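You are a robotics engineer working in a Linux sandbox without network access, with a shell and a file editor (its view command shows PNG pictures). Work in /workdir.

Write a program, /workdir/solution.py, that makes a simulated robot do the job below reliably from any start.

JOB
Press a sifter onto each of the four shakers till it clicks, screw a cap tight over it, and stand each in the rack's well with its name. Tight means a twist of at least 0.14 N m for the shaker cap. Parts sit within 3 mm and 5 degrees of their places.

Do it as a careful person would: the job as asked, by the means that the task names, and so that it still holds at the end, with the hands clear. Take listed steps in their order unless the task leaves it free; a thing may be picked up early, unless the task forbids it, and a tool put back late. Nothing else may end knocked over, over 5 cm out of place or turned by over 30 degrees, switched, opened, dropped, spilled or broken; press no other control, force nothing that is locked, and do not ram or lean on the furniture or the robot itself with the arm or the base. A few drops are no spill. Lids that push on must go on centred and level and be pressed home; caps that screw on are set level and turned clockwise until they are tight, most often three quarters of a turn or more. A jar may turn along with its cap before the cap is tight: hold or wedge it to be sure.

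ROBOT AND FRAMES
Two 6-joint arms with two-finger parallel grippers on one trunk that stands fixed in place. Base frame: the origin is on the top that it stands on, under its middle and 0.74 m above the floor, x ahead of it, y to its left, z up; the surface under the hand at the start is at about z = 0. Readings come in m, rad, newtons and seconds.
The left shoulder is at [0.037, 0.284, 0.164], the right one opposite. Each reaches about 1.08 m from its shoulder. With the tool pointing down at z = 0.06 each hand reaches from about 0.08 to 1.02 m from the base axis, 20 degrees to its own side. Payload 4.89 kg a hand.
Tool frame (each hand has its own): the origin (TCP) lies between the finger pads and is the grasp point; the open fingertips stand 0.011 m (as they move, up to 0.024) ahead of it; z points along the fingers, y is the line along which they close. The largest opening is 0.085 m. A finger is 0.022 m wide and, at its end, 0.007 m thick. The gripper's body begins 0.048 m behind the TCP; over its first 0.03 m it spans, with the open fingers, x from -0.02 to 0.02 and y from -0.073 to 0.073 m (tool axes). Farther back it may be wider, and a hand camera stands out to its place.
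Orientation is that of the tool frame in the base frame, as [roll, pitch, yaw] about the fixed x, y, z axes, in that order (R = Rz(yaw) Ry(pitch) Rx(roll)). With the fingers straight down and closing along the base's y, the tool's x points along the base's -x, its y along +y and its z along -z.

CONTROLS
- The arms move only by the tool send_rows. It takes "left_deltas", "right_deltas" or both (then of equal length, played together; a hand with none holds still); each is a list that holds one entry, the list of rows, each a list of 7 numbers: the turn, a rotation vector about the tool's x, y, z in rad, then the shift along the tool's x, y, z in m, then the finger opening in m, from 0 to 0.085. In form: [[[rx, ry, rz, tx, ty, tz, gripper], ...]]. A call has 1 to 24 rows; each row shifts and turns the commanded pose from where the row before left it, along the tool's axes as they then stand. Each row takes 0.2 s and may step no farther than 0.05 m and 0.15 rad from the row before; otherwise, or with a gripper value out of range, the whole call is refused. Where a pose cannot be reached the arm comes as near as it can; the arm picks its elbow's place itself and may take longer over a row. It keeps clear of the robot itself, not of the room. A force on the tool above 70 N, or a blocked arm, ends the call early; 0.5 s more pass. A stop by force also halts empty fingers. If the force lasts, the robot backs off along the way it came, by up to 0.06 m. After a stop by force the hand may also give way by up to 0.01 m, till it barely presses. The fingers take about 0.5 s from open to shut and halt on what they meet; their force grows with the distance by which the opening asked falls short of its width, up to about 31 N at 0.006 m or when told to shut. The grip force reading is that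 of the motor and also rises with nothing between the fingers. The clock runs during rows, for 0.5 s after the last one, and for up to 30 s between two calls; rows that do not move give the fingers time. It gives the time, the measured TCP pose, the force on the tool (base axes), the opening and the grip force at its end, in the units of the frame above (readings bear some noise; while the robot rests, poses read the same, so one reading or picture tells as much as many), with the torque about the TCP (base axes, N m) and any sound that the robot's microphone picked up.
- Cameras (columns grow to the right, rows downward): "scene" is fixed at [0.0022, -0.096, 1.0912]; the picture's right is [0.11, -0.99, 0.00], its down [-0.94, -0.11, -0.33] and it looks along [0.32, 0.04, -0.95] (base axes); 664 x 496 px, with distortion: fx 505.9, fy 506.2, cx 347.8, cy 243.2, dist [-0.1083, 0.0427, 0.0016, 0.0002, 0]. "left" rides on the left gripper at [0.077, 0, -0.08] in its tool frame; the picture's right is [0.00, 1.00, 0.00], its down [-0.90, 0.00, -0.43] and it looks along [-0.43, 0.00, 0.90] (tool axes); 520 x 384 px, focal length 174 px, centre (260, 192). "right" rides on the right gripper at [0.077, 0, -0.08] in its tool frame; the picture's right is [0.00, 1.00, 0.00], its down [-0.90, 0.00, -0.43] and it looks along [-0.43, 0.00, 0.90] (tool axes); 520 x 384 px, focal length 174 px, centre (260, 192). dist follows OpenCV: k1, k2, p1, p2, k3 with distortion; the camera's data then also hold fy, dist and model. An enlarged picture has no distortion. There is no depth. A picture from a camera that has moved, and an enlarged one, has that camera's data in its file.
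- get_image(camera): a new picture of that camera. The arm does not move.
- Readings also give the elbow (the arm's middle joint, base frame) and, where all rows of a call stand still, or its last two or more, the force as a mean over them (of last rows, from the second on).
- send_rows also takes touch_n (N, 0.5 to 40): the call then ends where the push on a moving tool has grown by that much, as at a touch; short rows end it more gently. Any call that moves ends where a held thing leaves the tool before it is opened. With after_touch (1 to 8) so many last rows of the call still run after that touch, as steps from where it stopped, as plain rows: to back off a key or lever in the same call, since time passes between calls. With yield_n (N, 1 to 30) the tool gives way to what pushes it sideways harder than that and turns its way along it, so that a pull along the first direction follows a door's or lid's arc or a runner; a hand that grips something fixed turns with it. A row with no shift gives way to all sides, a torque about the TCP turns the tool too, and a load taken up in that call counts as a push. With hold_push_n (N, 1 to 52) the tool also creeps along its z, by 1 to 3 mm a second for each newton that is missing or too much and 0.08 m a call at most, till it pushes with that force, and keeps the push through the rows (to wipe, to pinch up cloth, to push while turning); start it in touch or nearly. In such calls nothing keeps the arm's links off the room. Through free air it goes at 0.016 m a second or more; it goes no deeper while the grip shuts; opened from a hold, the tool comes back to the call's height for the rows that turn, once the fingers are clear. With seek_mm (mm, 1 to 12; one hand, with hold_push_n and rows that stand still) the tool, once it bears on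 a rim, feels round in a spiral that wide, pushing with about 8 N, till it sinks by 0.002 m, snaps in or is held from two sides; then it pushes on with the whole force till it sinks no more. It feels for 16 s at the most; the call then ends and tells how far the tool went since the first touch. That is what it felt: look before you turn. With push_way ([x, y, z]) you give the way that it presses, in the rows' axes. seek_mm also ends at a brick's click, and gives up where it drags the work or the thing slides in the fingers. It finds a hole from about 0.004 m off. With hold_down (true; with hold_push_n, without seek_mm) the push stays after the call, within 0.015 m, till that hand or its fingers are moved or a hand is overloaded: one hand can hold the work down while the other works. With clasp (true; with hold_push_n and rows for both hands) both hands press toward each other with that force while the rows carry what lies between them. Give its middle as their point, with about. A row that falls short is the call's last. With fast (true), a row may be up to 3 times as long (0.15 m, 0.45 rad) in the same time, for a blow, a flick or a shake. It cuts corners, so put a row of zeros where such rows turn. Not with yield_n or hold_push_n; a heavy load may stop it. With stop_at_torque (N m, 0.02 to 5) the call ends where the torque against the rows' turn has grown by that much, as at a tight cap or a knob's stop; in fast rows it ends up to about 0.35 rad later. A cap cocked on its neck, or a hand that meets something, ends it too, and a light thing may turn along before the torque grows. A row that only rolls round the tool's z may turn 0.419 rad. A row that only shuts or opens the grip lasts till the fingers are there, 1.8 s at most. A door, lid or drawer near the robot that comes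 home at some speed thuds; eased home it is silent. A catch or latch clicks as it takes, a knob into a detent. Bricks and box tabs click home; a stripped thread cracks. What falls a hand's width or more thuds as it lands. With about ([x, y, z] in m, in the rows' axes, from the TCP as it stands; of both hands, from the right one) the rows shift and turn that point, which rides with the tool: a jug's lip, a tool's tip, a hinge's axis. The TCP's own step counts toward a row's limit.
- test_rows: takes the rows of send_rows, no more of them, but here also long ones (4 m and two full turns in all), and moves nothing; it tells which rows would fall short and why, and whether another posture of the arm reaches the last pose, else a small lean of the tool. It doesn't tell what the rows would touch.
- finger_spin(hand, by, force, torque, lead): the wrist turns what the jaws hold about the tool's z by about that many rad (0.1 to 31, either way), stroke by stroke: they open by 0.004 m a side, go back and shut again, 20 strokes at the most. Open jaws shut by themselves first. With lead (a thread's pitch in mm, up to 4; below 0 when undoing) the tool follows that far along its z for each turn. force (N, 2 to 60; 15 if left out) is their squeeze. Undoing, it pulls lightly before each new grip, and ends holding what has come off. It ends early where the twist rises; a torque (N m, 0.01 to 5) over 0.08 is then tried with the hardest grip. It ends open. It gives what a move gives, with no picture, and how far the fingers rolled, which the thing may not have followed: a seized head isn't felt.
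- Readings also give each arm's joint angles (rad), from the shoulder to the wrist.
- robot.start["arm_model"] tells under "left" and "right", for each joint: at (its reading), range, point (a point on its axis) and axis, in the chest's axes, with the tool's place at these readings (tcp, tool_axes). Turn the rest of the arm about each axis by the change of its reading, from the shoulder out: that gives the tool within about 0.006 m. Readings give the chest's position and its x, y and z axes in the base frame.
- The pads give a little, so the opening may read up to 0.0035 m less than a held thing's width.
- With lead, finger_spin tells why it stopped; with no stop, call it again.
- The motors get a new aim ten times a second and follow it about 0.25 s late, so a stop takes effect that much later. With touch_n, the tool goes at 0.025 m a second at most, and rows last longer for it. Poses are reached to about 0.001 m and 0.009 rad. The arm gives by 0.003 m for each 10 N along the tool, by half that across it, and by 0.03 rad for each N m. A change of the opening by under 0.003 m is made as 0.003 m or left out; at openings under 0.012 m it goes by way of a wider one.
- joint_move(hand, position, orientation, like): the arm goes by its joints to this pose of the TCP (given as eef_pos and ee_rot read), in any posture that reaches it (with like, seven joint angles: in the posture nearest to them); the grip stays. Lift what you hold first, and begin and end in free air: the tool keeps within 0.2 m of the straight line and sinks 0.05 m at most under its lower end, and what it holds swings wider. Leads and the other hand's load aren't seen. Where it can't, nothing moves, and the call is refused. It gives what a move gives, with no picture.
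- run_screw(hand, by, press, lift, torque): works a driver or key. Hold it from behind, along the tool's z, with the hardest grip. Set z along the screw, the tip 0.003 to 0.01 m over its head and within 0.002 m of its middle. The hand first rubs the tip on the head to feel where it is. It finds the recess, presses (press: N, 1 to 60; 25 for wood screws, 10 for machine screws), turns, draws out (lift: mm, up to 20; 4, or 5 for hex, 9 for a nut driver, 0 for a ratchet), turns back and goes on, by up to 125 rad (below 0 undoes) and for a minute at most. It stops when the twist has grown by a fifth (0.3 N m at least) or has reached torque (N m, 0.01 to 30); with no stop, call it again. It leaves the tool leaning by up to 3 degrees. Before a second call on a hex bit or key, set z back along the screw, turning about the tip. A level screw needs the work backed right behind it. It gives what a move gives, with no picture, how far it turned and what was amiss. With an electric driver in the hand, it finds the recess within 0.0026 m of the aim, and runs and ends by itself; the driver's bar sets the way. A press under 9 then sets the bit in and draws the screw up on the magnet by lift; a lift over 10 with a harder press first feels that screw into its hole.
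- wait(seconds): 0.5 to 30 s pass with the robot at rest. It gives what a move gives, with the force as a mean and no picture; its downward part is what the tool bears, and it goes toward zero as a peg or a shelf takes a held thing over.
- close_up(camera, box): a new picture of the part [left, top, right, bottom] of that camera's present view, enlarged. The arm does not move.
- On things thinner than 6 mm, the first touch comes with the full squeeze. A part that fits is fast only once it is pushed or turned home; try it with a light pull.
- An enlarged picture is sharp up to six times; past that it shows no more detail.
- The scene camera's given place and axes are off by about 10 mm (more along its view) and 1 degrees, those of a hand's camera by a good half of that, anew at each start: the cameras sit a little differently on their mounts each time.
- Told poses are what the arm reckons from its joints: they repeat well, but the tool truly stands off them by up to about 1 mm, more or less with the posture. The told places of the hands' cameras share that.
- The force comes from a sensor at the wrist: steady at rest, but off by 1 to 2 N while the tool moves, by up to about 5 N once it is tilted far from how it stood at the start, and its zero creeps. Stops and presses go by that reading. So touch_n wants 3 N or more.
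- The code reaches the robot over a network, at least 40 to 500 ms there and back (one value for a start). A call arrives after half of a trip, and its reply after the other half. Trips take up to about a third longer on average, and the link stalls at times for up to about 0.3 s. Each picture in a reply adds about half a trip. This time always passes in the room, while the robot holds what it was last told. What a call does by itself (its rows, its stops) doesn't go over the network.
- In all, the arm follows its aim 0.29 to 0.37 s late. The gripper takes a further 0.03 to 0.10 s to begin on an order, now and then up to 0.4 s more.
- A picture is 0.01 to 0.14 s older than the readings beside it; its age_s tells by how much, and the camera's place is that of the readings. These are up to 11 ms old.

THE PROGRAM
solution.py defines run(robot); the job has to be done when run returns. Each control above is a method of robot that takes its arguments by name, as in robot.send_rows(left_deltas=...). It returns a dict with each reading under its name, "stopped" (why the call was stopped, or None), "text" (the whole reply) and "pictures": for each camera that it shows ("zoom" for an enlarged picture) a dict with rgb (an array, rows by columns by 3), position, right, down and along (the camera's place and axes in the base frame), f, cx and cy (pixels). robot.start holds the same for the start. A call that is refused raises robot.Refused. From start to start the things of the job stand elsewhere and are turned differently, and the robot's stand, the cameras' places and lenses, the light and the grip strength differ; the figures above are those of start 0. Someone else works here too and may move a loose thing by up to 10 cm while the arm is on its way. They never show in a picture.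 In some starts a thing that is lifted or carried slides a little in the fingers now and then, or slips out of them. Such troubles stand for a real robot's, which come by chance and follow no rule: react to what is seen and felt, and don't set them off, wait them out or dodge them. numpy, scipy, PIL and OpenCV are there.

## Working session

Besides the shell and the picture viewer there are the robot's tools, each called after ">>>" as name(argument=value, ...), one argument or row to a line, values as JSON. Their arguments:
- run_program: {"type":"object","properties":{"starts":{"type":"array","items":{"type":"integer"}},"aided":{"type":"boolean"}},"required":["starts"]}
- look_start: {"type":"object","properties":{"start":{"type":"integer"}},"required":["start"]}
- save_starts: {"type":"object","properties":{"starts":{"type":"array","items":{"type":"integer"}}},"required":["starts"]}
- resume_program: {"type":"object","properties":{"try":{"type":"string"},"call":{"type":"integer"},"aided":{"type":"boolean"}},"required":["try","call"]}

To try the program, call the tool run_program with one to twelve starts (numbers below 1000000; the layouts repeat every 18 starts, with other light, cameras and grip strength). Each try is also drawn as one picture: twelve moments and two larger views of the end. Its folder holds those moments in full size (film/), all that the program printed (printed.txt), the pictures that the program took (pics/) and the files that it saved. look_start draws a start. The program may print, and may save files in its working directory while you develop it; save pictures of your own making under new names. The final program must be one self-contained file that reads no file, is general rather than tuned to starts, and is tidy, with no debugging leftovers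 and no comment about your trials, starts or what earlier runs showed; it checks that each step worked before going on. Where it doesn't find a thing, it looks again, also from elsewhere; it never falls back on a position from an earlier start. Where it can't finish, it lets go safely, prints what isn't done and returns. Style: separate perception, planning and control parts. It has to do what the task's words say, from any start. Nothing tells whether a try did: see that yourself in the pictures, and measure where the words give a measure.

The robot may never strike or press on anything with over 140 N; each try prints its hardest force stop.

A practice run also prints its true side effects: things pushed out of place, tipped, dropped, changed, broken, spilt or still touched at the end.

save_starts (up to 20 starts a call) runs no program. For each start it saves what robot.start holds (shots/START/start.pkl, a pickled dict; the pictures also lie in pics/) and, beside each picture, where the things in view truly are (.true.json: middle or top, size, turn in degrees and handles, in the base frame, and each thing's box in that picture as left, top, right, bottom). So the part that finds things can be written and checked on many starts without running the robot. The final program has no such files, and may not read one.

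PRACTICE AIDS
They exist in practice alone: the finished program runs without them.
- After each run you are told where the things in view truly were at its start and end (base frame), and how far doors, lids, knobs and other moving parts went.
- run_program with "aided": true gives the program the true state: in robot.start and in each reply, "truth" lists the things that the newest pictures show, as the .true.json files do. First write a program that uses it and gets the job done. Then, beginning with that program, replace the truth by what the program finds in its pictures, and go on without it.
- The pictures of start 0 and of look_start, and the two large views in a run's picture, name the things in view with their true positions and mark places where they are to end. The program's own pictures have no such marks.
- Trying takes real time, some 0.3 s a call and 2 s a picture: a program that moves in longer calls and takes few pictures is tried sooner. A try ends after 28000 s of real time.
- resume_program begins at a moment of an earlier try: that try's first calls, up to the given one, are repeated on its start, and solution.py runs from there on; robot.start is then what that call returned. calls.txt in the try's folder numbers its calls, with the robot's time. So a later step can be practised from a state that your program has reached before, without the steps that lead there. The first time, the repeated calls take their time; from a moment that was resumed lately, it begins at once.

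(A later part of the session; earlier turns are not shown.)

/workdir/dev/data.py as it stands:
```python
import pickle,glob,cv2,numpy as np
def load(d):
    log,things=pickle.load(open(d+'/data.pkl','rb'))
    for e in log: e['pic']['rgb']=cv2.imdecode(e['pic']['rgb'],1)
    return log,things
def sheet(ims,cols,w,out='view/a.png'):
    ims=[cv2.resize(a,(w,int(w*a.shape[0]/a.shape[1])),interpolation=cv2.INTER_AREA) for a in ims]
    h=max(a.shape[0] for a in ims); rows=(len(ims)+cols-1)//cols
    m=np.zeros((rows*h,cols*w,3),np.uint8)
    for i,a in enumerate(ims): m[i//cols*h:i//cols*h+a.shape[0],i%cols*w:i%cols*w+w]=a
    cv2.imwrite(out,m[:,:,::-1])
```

View /workdir/view/a.png

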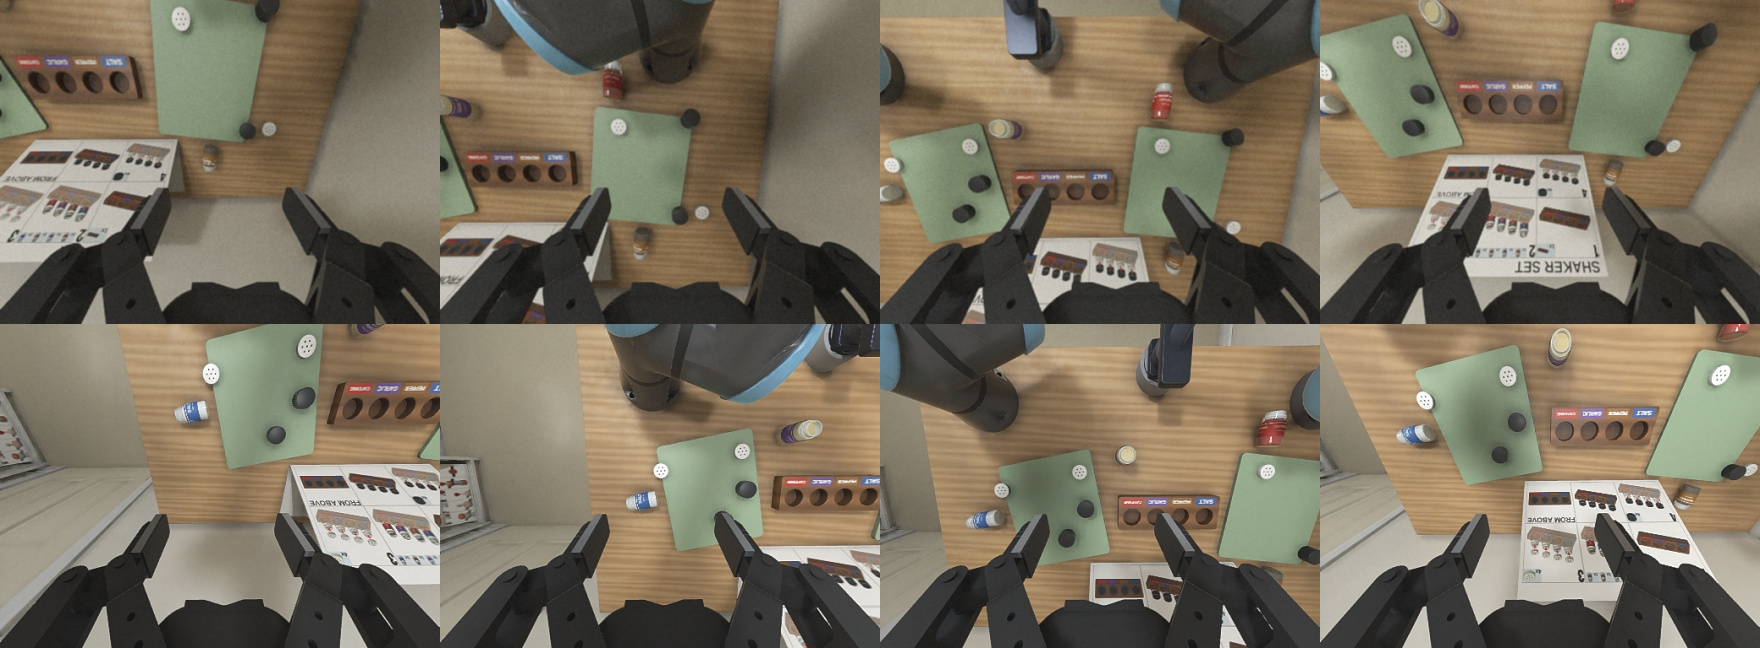

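View /workdir/view/b.png

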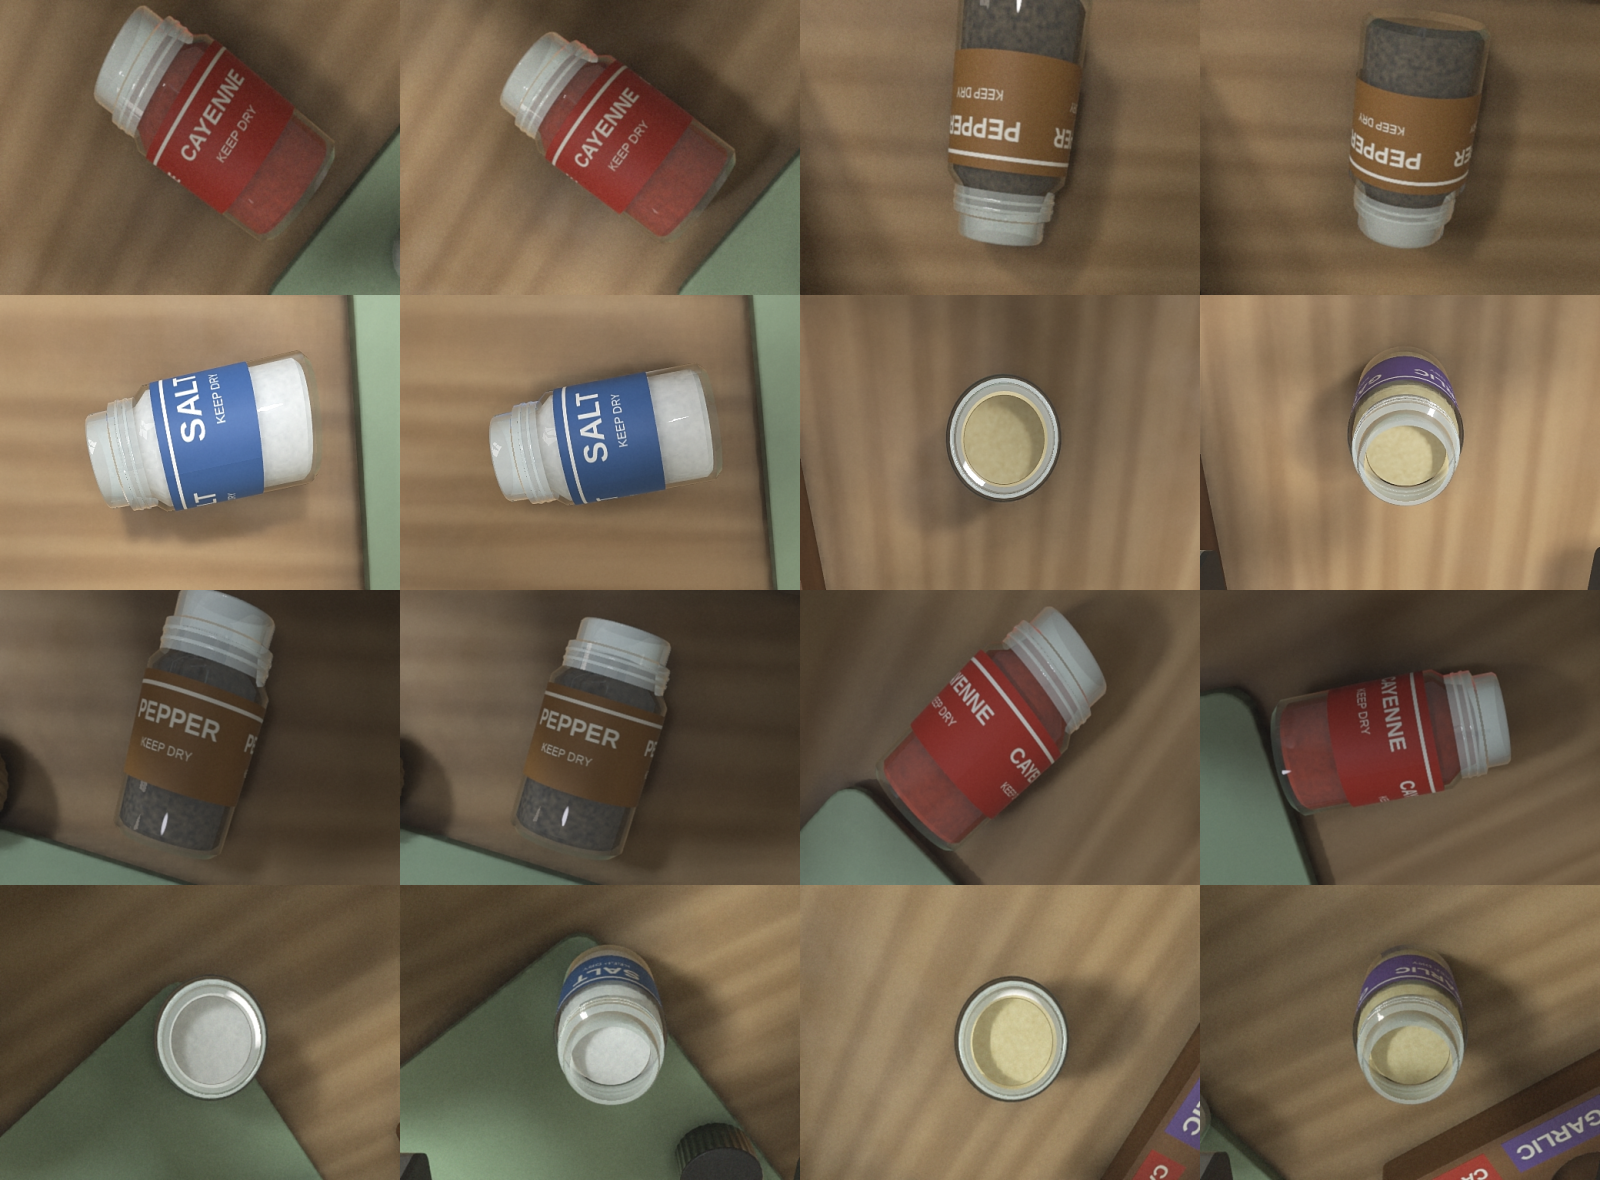

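>>> run_program(
  starts=[18,20,21,22,23,25,27,28],
  aided=true,
)

```text
start 18: the program ran to its end; ended at 144 s after 98 calls; force stops 0; side effects: none; picture: runs/011_start18/film.png
truly, at the start (base frame, m): shaker rack middle [0.314, 0.03, 0.014], turned -88.0 degrees; salt shaker middle [0.452, -0.231, 0.05], turned 118.0 degrees; garlic shaker middle [0.255, -0.169, 0.05], turned 84.0 degrees; cayenne shaker middle [0.315, 0.48, 0.04], turned 171.0 degrees; sifter middle [0.433, -0.356, 0.015], turned 116.0 degrees; shaker cap middle [0.27, -0.405, 0.022], turned 106.0 degrees; sifter middle [0.198, -0.054, 0.005], turned 135.0 degrees; shaker cap middle [0.198, 0.282, 0.022], turned 30.0 degrees; sifter middle [0.214, 0.077, 0.005], turned -118.0 degrees; sifter middle [0.441, 0.387, 0.015], turned 45.0 degrees; shaker cap middle [0.227, 0.375, 0.022], turned -51.0 degrees; leaflet middle [0.555, 0.04, 0.133], turned -90.0 degrees; green board middle [0.322, -0.274, 0.005], turned -80.0 degrees; green board middle [0.302, 0.333, 0.005], turned -96.0 degrees
truly, at the end (base frame, m): shaker rack middle [0.314, 0.03, 0.014], turned -88.0 degrees; salt shaker middle [0.452, -0.231, 0.05], turned 118.0 degrees; garlic shaker middle [0.255, -0.169, 0.05], turned 84.0 degrees; cayenne shaker middle [0.315, 0.48, 0.04], turned 171.0 degrees; sifter middle [0.433, -0.356, 0.015], turned 116.0 degrees; shaker cap middle [0.27, -0.405, 0.022], turned 106.0 degrees; sifter middle [0.198, -0.054, 0.005], turned 135.0 degrees; shaker cap middle [0.198, 0.282, 0.022], turned 30.0 degrees; sifter middle [0.214, 0.077, 0.005], turned -118.0 degrees; shaker cap middle [0.135, -0.21, 0.016], turned -64.0 degrees; sifter middle [0.441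, 0.387, 0.015], turned 45.0 degrees; shaker cap middle [0.227, 0.375, 0.022], turned -51.0 degrees; green board middle [0.302, 0.333, 0.005], turned -96.0 degrees; green board middle [0.322, -0.274, 0.005], turned -80.0 degrees; leaflet middle [0.555, 0.04, 0.133], turned -90.0 degrees
16 things

start 20: the program ran to its end; ended at 120 s after 96 calls; force stops 0; side effects: none; picture: runs/011_start20/film.png
truly, at the start (base frame, m): shaker rack middle [0.345, -0.065, 0.014], turned -90.0 degrees; salt shaker middle [0.19, -0.296, 0.05], turned 12.0 degrees; pepper shaker middle [0.57, 0.267, 0.022], turned 85.0 degrees; garlic shaker middle [0.461, -0.125, 0.04], turned 148.0 degrees; cayenne shaker middle [0.415, 0.334, 0.05], turned -110.0 degrees; sifter middle [0.277, -0.346, 0.015], turned 44.0 degrees; shaker cap middle [0.458, -0.408, 0.022], turned 172.0 degrees; sifter middle [0.231, 0.006, 0.005], turned -106.0 degrees; shaker cap middle [0.234, 0.159, 0.022], turned -73.0 degrees; sifter middle [0.398, -0.3, 0.015], turned -82.0 degrees; shaker cap middle [0.229, -0.506, 0.018], turned -36.0 degrees; sifter middle [0.324, 0.328, 0.015], turned 121.0 degrees; shaker cap middle [0.167, 0.304, 0.012], turned -37.0 degrees; leaflet middle [0.608, -0.058, 0.133], turned -91.0 degrees; green board middle [0.349, -0.36, 0.005], turned -81.0 degrees; green board middle [0.351, 0.265, 0.005], turned -98.0 degrees
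truly, at the end (base frame, m): shaker rack middle [0.345, -0.065, 0.014], turned -90.0 degrees; salt shaker middle [0.225, -0.321, 0.05], turned 43.0 degrees; pepper shaker middle [0.57, 0.267, 0.022], turned 85.0 degrees; garlic shaker middle [0.461, -0.125, 0.04], turned 148.0 degrees; cayenne shaker middle [0.415, 0.334, 0.05], turned -110.0 degrees; sifter middle [0.277, -0.346, 0.015], turned 44.0 degrees; shaker cap middle [0.458, -0.408, 0.022], turned 172.0 degrees; sifter middle [0.231, 0.006, 0.005], turned -106.0 degrees; shaker cap middle [0.234, 0.159, 0.022], turned -73.0 degrees; sifter middle [0.398, -0.3, 0.015], turned -82.0 degrees; shaker cap middle [0.229, -0.506, 0.018], turned -36.0 degrees; sifter middle [0.324, 0.328, 0.015], turned 121.0 degrees; shaker cap middle [0.167, 0.304, 0.012], turned -37.0 degrees; green board middle [0.349, -0.36, 0.005], turned -81.0 degrees; green board middle [0.351, 0.265, 0.005], turned -98.0 degrees; leaflet middle [0.608, -0.058, 0.133], turned -91.0 degrees
18 things

start 21: the program ran to its end; ended at 129 s after 96 calls; force stops 0; side effects: none; picture: runs/011_start21/film.png
truly, at the start (base frame, m): shaker rack middle [0.35, 0.04, 0.014], turned -90.0 degrees; salt shaker middle [0.468, -0.314, 0.05], turned 46.0 degrees; pepper shaker middle [0.427, 0.324, 0.05], turned 101.0 degrees; garlic shaker middle [0.28, -0.427, 0.05], turned -64.0 degrees; cayenne shaker middle [0.181, 0.249, 0.04], turned 173.0 degrees; sifter middle [0.233, 0.001, 0.005], turned 18.0 degrees; shaker cap middle [0.379, -0.179, 0.022], turned -118.0 degrees; sifter middle [0.462, 0.105, 0.005], turned -89.0 degrees; shaker cap middle [0.506, 0.415, 0.022], turned -41.0 degrees; sifter middle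 [0.447, -0.074, 0.005], turned -108.0 degrees; shaker cap middle [0.247, -0.286, 0.022], turned 56.0 degrees; sifter middle [0.256, 0.49, 0.015], turned -174.0 degrees; shaker cap middle [0.313, 0.515, 0.017], turned 82.0 degrees; leaflet middle [0.607, 0.071, 0.133], turned -87.0 degrees; green board middle [0.369, -0.278, 0.005], turned -70.0 degrees; green board middle [0.348, 0.353, 0.005], turned -109.0 degrees
truly, at the end (base frame, m): shaker rack middle [0.35, 0.04, 0.014], turned -90.0 degrees; salt shaker middle [0.468, -0.314, 0.05], turned 46.0 degrees; pepper shaker middle [0.427, 0.324, 0.05], turned 101.0 degrees; garlic shaker middle [0.28, -0.427, 0.05], turned -64.0 degrees; cayenne shaker middle [0.181, 0.249, 0.04], turned 173.0 degrees; sifter middle [0.233, 0.001, 0.005], turned 18.0 degrees; shaker cap middle [0.379, -0.179, 0.022], turned -118.0 degrees; sifter middle [0.462, 0.105, 0.005], turned -89.0 degrees; shaker cap middle [0.506, 0.415, 0.022], turned -41.0 degrees; sifter middle [0.447, -0.074, 0.005], turned -108.0 degrees; shaker cap middle [0.247, -0.286, 0.022], turned 56.0 degrees; sifter middle [0.256, 0.49, 0.015], turned -174.0 degrees; shaker cap middle [0.313, 0.515, 0.017], turned 82.0 degrees; green board middle [0.348, 0.353, 0.005], turned -109.0 degrees; green board middle [0.369, -0.278, 0.005], turned -70.0 degrees; leaflet middle [0.607, 0.071, 0.133], turned -87.0 degrees
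16 things

start 22: the program ran to its end; ended at 139 s after 96 calls; force stops 0; side effects: none; picture: runs/011_start22/film.png
truly, at the start (base frame, m): shaker rack middle [0.322, 0.001, 0.014], turned -93.0 degrees; salt shaker middle [0.229, -0.386, 0.05], turned -174.0 degrees; pepper shaker middle [0.223, 0.302, 0.05], turned 80.0 degrees; garlic shaker middle [0.299, -0.234, 0.05], turned -100.0 degrees; cayenne shaker middle [0.462, 0.182, 0.04], turned -127.0 degrees; sifter middle [0.461, -0.396, 0.015], turned -69.0 degrees; shaker cap middle [0.506, -0.387, 0.018], turned 68.0 degrees; sifter middle [0.214, 0.381, 0.011], turned 99.0 degrees; shaker cap middle [0.163, 0.125, 0.012], turned 172.0 degrees; sifter middle [0.234, -0.202, 0.015], turned 82.0 degrees; shaker cap middle [0.441, -0.011, 0.012], turned 136.0 degrees; sifter middle [0.533, 0.335, 0.014], turned 26.0 degrees; shaker cap middle [0.534, 0.386, 0.022], turned 138.0 degrees; leaflet middle [0.605, 0.04, 0.133], turned -90.0 degrees; green board middle [0.339, -0.286, 0.005], turned -86.0 degrees; green board middle [0.382, 0.368, 0.005], turned -108.0 degrees
truly, at the end (base frame, m): shaker rack middle [0.322, 0.001, 0.014], turned -93.0 degrees; salt shaker middle [0.229, -0.386, 0.05], turned -174.0 degrees; pepper shaker middle [0.223, 0.302, 0.05], turned 80.0 degrees; garlic shaker middle [0.299, -0.234, 0.05], turned -100.0 degrees; cayenne shaker middle [0.462, 0.182, 0.04], turned -127.0 degrees; sifter middle [0.461, -0.396, 0.015], turned -69.0 degrees; shaker cap middle [0.506, -0.387, 0.018], turned 68.0 degrees; sifter middle [0.214, 0.381, 0.011], turned 99.0 degrees; shaker cap middle [0.163, 0.125, 0.012], turned 172.0 degrees; sifter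 middle [0.234, -0.202, 0.015], turned 82.0 degrees; shaker cap middle [0.441, -0.011, 0.012], turned 136.0 degrees; sifter middle [0.533, 0.335, 0.014], turned 26.0 degrees; shaker cap middle [0.534, 0.386, 0.022], turned 138.0 degrees; green board middle [0.382, 0.368, 0.005], turned -108.0 degrees; green board middle [0.339, -0.286, 0.005], turned -86.0 degrees
16 things

start 23: the program ran to its end; ended at 123 s after 97 calls; force stops 0; side effects: none; picture: runs/011_start23/film.png
truly, at the start (base frame, m): shaker rack middle [0.382, 0.144, 0.014], turned -112.0 degrees; salt shaker middle [0.148, -0.183, 0.022], turned 112.0 degrees; pepper shaker middle [0.16, 0.611, 0.022], turned -104.0 degrees; garlic shaker middle [0.439, -0.05, 0.05], turned -124.0 degrees; sifter middle [0.556, -0.223, 0.014], turned 93.0 degrees; shaker cap middle [0.178, -0.062, 0.012], turned 6.0 degrees; sifter middle [0.243, 0.021, 0.005], turned 24.0 degrees; shaker cap middle [0.242, 0.185, 0.012], turned -66.0 degrees; sifter middle [0.312, -0.366, 0.012], turned -146.0 degrees; shaker cap middle [0.304, -0.283, 0.022], turned 162.0 degrees; shaker cap middle [0.211, 0.323, 0.012], turned 83.0 degrees; leaflet middle [0.605, 0.14, 0.133], turned -90.0 degrees; green board middle [0.377, -0.193, 0.005], turned -67.0 degrees
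truly, at the end (base frame, m): shaker rack middle [0.382, 0.144, 0.014], turned -112.0 degrees; salt shaker middle [0.148, -0.183, 0.022], turned 112.0 degrees; pepper shaker middle [0.16, 0.611, 0.022], turned -104.0 degrees; garlic shaker middle [0.439, -0.05, 0.05], turned -124.0 degrees; cayenne shaker middle [0.367, 0.592, 0.05], turned 80.0 degrees; sifter middle [0.556, -0.223, 0.014], turned 93.0 degrees; shaker cap middle [0.178, -0.062, 0.012], turned 6.0 degrees; sifter middle [0.243, 0.021, 0.005], turned 24.0 degrees; shaker cap middle [0.242, 0.185, 0.012], turned -66.0 degrees; sifter middle [0.312, -0.366, 0.012], turned -146.0 degrees; shaker cap middle [0.304, -0.283, 0.022], turned 162.0 degrees; sifter middle [0.222, 0.544, 0.015], turned -123.0 degrees; shaker cap middle [0.211, 0.323, 0.012], turned 83.0 degrees; green board middle [0.34, 0.471, 0.005], turned -101.0 degrees; leaflet middle [0.605, 0.14, 0.133], turned -90.0 degrees; green board middle [0.377, -0.193, 0.005], turned -67.0 degrees
16 things

start 25: the program ran to its end; ended at 118 s after 97 calls; force stops 0; side effects: none; picture: runs/011_start25/film.png
truly, at the start (base frame, m): shaker rack middle [0.352, 0.022, 0.014], turned -86.0 degrees; salt shaker middle [0.51, -0.295, 0.05], turned 1.0 degrees; pepper shaker middle [0.525, 0.404, 0.05], turned 120.0 degrees; garlic shaker middle [0.538, -0.259, 0.04], turned -99.0 degrees; cayenne shaker middle [0.449, 0.098, 0.04], turned -166.0 degrees; sifter middle [0.456, -0.135, 0.015], turned -136.0 degrees; shaker cap middle [0.29, -0.373, 0.022], turned -20.0 degrees; sifter middle [0.121, 0.229, 0.005], turned -93.0 degrees; shaker cap middle [0.253, 0.052, 0.012], turned 162.0 degrees; sifter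 middle [0.444, -0.243, 0.015], turned -102.0 degrees; shaker cap middle [0.242, -0.039, 0.012], turned 41.0 degrees; sifter middle [0.408, 0.504, 0.005], turned 85.0 degrees; shaker cap middle [0.229, 0.324, 0.022], turned 55.0 degrees; leaflet middle [0.609, 0.008, 0.133], turned -88.0 degrees; green board middle [0.369, 0.338, 0.005], turned -103.0 degrees
truly, at the end (base frame, m): shaker rack middle [0.352, 0.022, 0.014], turned -86.0 degrees; salt shaker middle [0.51, -0.295, 0.05], turned 1.0 degrees; pepper shaker middle [0.525, 0.404, 0.05], turned 120.0 degrees; garlic shaker middle [0.538, -0.259, 0.04], turned -99.0 degrees; cayenne shaker middle [0.449, 0.098, 0.04], turned -166.0 degrees; sifter middle [0.456, -0.135, 0.015], turned -136.0 degrees; shaker cap middle [0.29, -0.373, 0.022], turned -20.0 degrees; sifter middle [0.121, 0.229, 0.005], turned -93.0 degrees; shaker cap middle [0.253, 0.052, 0.012], turned 162.0 degrees; sifter middle [0.444, -0.243, 0.015], turned -102.0 degrees; shaker cap middle [0.242, -0.039, 0.012], turned 41.0 degrees; sifter middle [0.408, 0.504, 0.005], turned 85.0 degrees; shaker cap middle [0.229, 0.324, 0.022], turned 55.0 degrees; green board middle [0.369, 0.338, 0.005], turned -103.0 degrees; green board middle [0.358, -0.273, 0.005], turned -83.0 degrees
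16 things

start 27: the program ran to its end; ended at 96 s after 96 calls; force stops 0; side effects: none; picture: runs/011_start27/film.png
truly, at the start (base frame, m): shaker rack middle [0.37, -0.037, 0.014], turned -76.0 degrees; salt shaker middle [0.435, -0.288, 0.05], turned -114.0 degrees; garlic shaker middle [0.203, -0.451, 0.04], turned -9.0 degrees; cayenne shaker middle [0.463, 0.214, 0.05], turned -82.0 degrees; sifter middle [0.36, -0.47, 0.015], turned -84.0 degrees; shaker cap middle [0.249, -0.263, 0.012], turned 161.0 degrees; sifter middle [0.525, 0.32, 0.012], turned 85.0 degrees; shaker cap middle [0.427, 0.323, 0.022], turned 136.0 degrees; sifter middle [0.199, -0.35, 0.013], turned -85.0 degrees; shaker cap middle [0.545, -0.338, 0.012], turned 35.0 degrees; sifter middle [0.153, 0.147, 0.005], turned -30.0 degrees; shaker cap middle [0.266, 0.439, 0.017], turned -136.0 degrees; leaflet middle [0.604, -0.046, 0.133], turned -91.0 degrees; green board middle [0.372, -0.387, 0.005], turned -75.0 degrees; green board middle [0.356, 0.276, 0.005], turned -100.0 degrees
truly, at the end (base frame, m): shaker rack middle [0.37, -0.037, 0.014], turned -76.0 degrees; salt shaker middle [0.435, -0.288, 0.05], turned -114.0 degrees; pepper shaker middle [0.232, -0.113, 0.04], turned 139.0 degrees; garlic shaker middle [0.203, -0.451, 0.04], turned -9.0 degrees; cayenne shaker middle [0.463, 0.214, 0.05], turned -82.0 degrees; sifter middle [0.36, -0.47, 0.015], turned -84.0 degrees; shaker cap middle [0.249, -0.263, 0.012], turned 161.0 degrees; sifter middle [0.525, 0.32, 0.012], turned 85.0 degrees; shaker cap middle [0.427, 0.323, 0.022], turned 136.0 degrees; sifter middle [0.199, -0.35, 0.013], turned -85.0 degrees; shaker cap middle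 [0.545, -0.338, 0.012], turned 35.0 degrees; sifter middle [0.153, 0.147, 0.005], turned -30.0 degrees; shaker cap middle [0.266, 0.439, 0.017], turned -136.0 degrees; green board middle [0.372, -0.387, 0.005], turned -75.0 degrees; green board middle [0.356, 0.276, 0.005], turned -100.0 degrees
16 things

start 28: the program ran to its end; ended at 111 s after 98 calls; force stops 0; side effects: none; picture: runs/011_start28/film.png
truly, at the start (base frame, m): shaker rack middle [0.35, 0.09, 0.014], turned -90.0 degrees; salt shaker middle [0.496, -0.159, 0.05], turned 116.0 degrees; garlic shaker middle [0.375, -0.397, 0.022], turned -169.0 degrees; cayenne shaker middle [0.439, 0.471, 0.05], turned 92.0 degrees; sifter middle [0.242, -0.277, 0.015], turned -71.0 degrees; shaker cap middle [0.231, -0.013, 0.012], turned 40.0 degrees; sifter middle [0.412, 0.34, 0.015], turned -61.0 degrees; shaker cap middle [0.218, 0.146, 0.012], turned 171.0 degrees; sifter middle [0.064, -0.089, 0.005], turned 80.0 degrees; shaker cap middle [0.26, 0.061, 0.012], turned 2.0 degrees; sifter middle [0.262, 0.367, 0.015], turned 160.0 degrees; shaker cap middle [0.201, 0.278, 0.022], turned 81.0 degrees; leaflet middle [0.605, 0.09, 0.133], turned -90.0 degrees; green board middle [0.333, 0.376, 0.005], turned -94.0 degrees; green board middle [0.369, -0.205, 0.005], turned -78.0 degrees
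truly, at the end (base frame, m): shaker rack middle [0.35, 0.09, 0.014], turned -90.0 degrees; salt shaker middle [0.496, -0.159, 0.05], turned 116.0 degrees; pepper shaker middle [0.159, 0.488, 0.04], turned 136.0 degrees; garlic shaker middle [0.375, -0.397, 0.022], turned -169.0 degrees; cayenne shaker middle [0.439, 0.471, 0.05], turned 92.0 degrees; sifter middle [0.242, -0.277, 0.015], turned -71.0 degrees; shaker cap middle [0.231, -0.013, 0.012], turned 40.0 degrees; sifter middle [0.412, 0.34, 0.015], turned -61.0 degrees; shaker cap middle [0.218, 0.146, 0.012], turned 171.0 degrees; sifter middle [0.064, -0.089, 0.005], turned 80.0 degrees; shaker cap middle [0.26, 0.061, 0.012], turned 2.0 degrees; sifter middle [0.262, 0.367, 0.015], turned 160.0 degrees; shaker cap middle [0.201, 0.278, 0.022], turned 81.0 degrees; green board middle [0.333, 0.376, 0.005], turned -94.0 degrees; green board middle [0.369, -0.205, 0.005], turned -78.0 degrees; leaflet middle [0.605, 0.09, 0.133], turned -90.0 degrees
16 things
```

```bash
cd /workdir
cat runs/011_*/printed.txt
```

```text
16 things
18 things
16 things
16 things
16 things
16 things
16 things
16 things
```

```bash
cd /workdir
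python3 - <<'EOF'
import sys; sys.path.insert(0,'dev')
from data import *
ims=[]
for d,sel in (('runs/011_start27',None),('runs/011_start22',None)):
    log,th=load(d); T={(t['name'],tuple(t['centre'])):t for t in th}
    for e in log:
        if e['tag'][0]=='part' and (T[e['tag'][1:]]['tilt'] or 'rack' in e['tag'][1]): ims.append(e['pic']['rgb'])
sheet(ims[:20],5,320)
EOF
```

```text
(no output)
```

View /workdir/view/a.png

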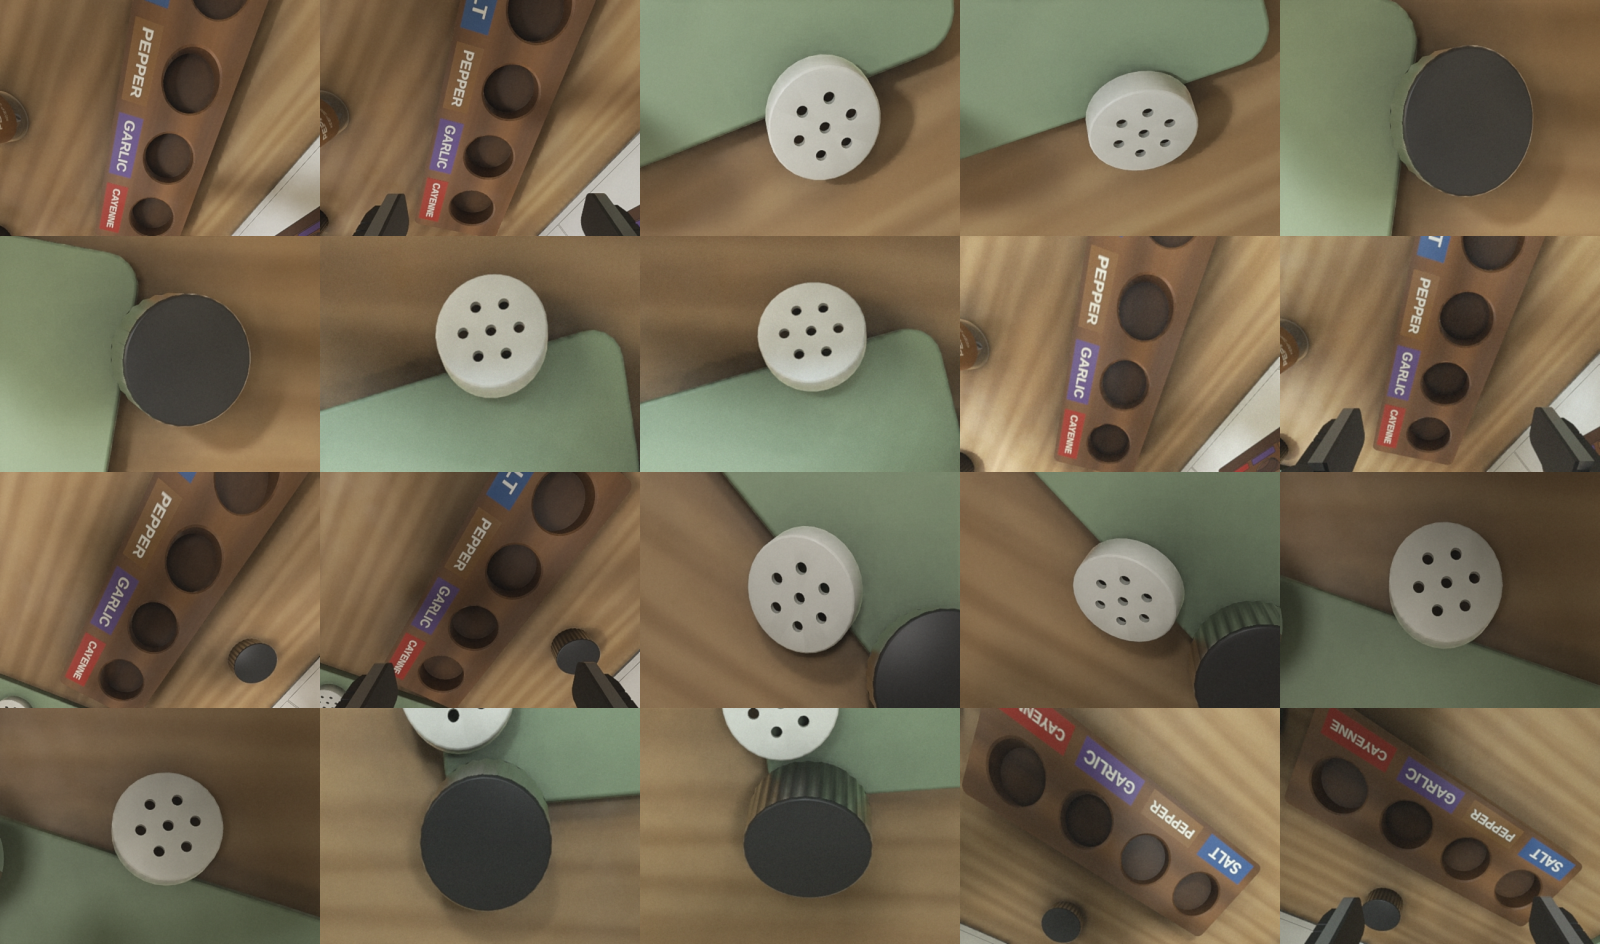

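```bash
cd /workdir; ls; ls dev runs
```

```text
dev
pics
runs
shots
solution.py
start0
view
dev:
base.py
collect.py
data.py
exp_common.py
gridview.py
mont.py
p0_head.py
p1_model.py
p3_plan.py
p4_control.py
selfcol.py
t_hold.py

runs:
002_start1
003_start0
004_start0
005_start9
006_start5
007_start8
008_start8
009_start8
010_start1
010_start6
011_start18
011_start20
011_start21
011_start22
011_start23
011_start25
011_start27
011_start28
```

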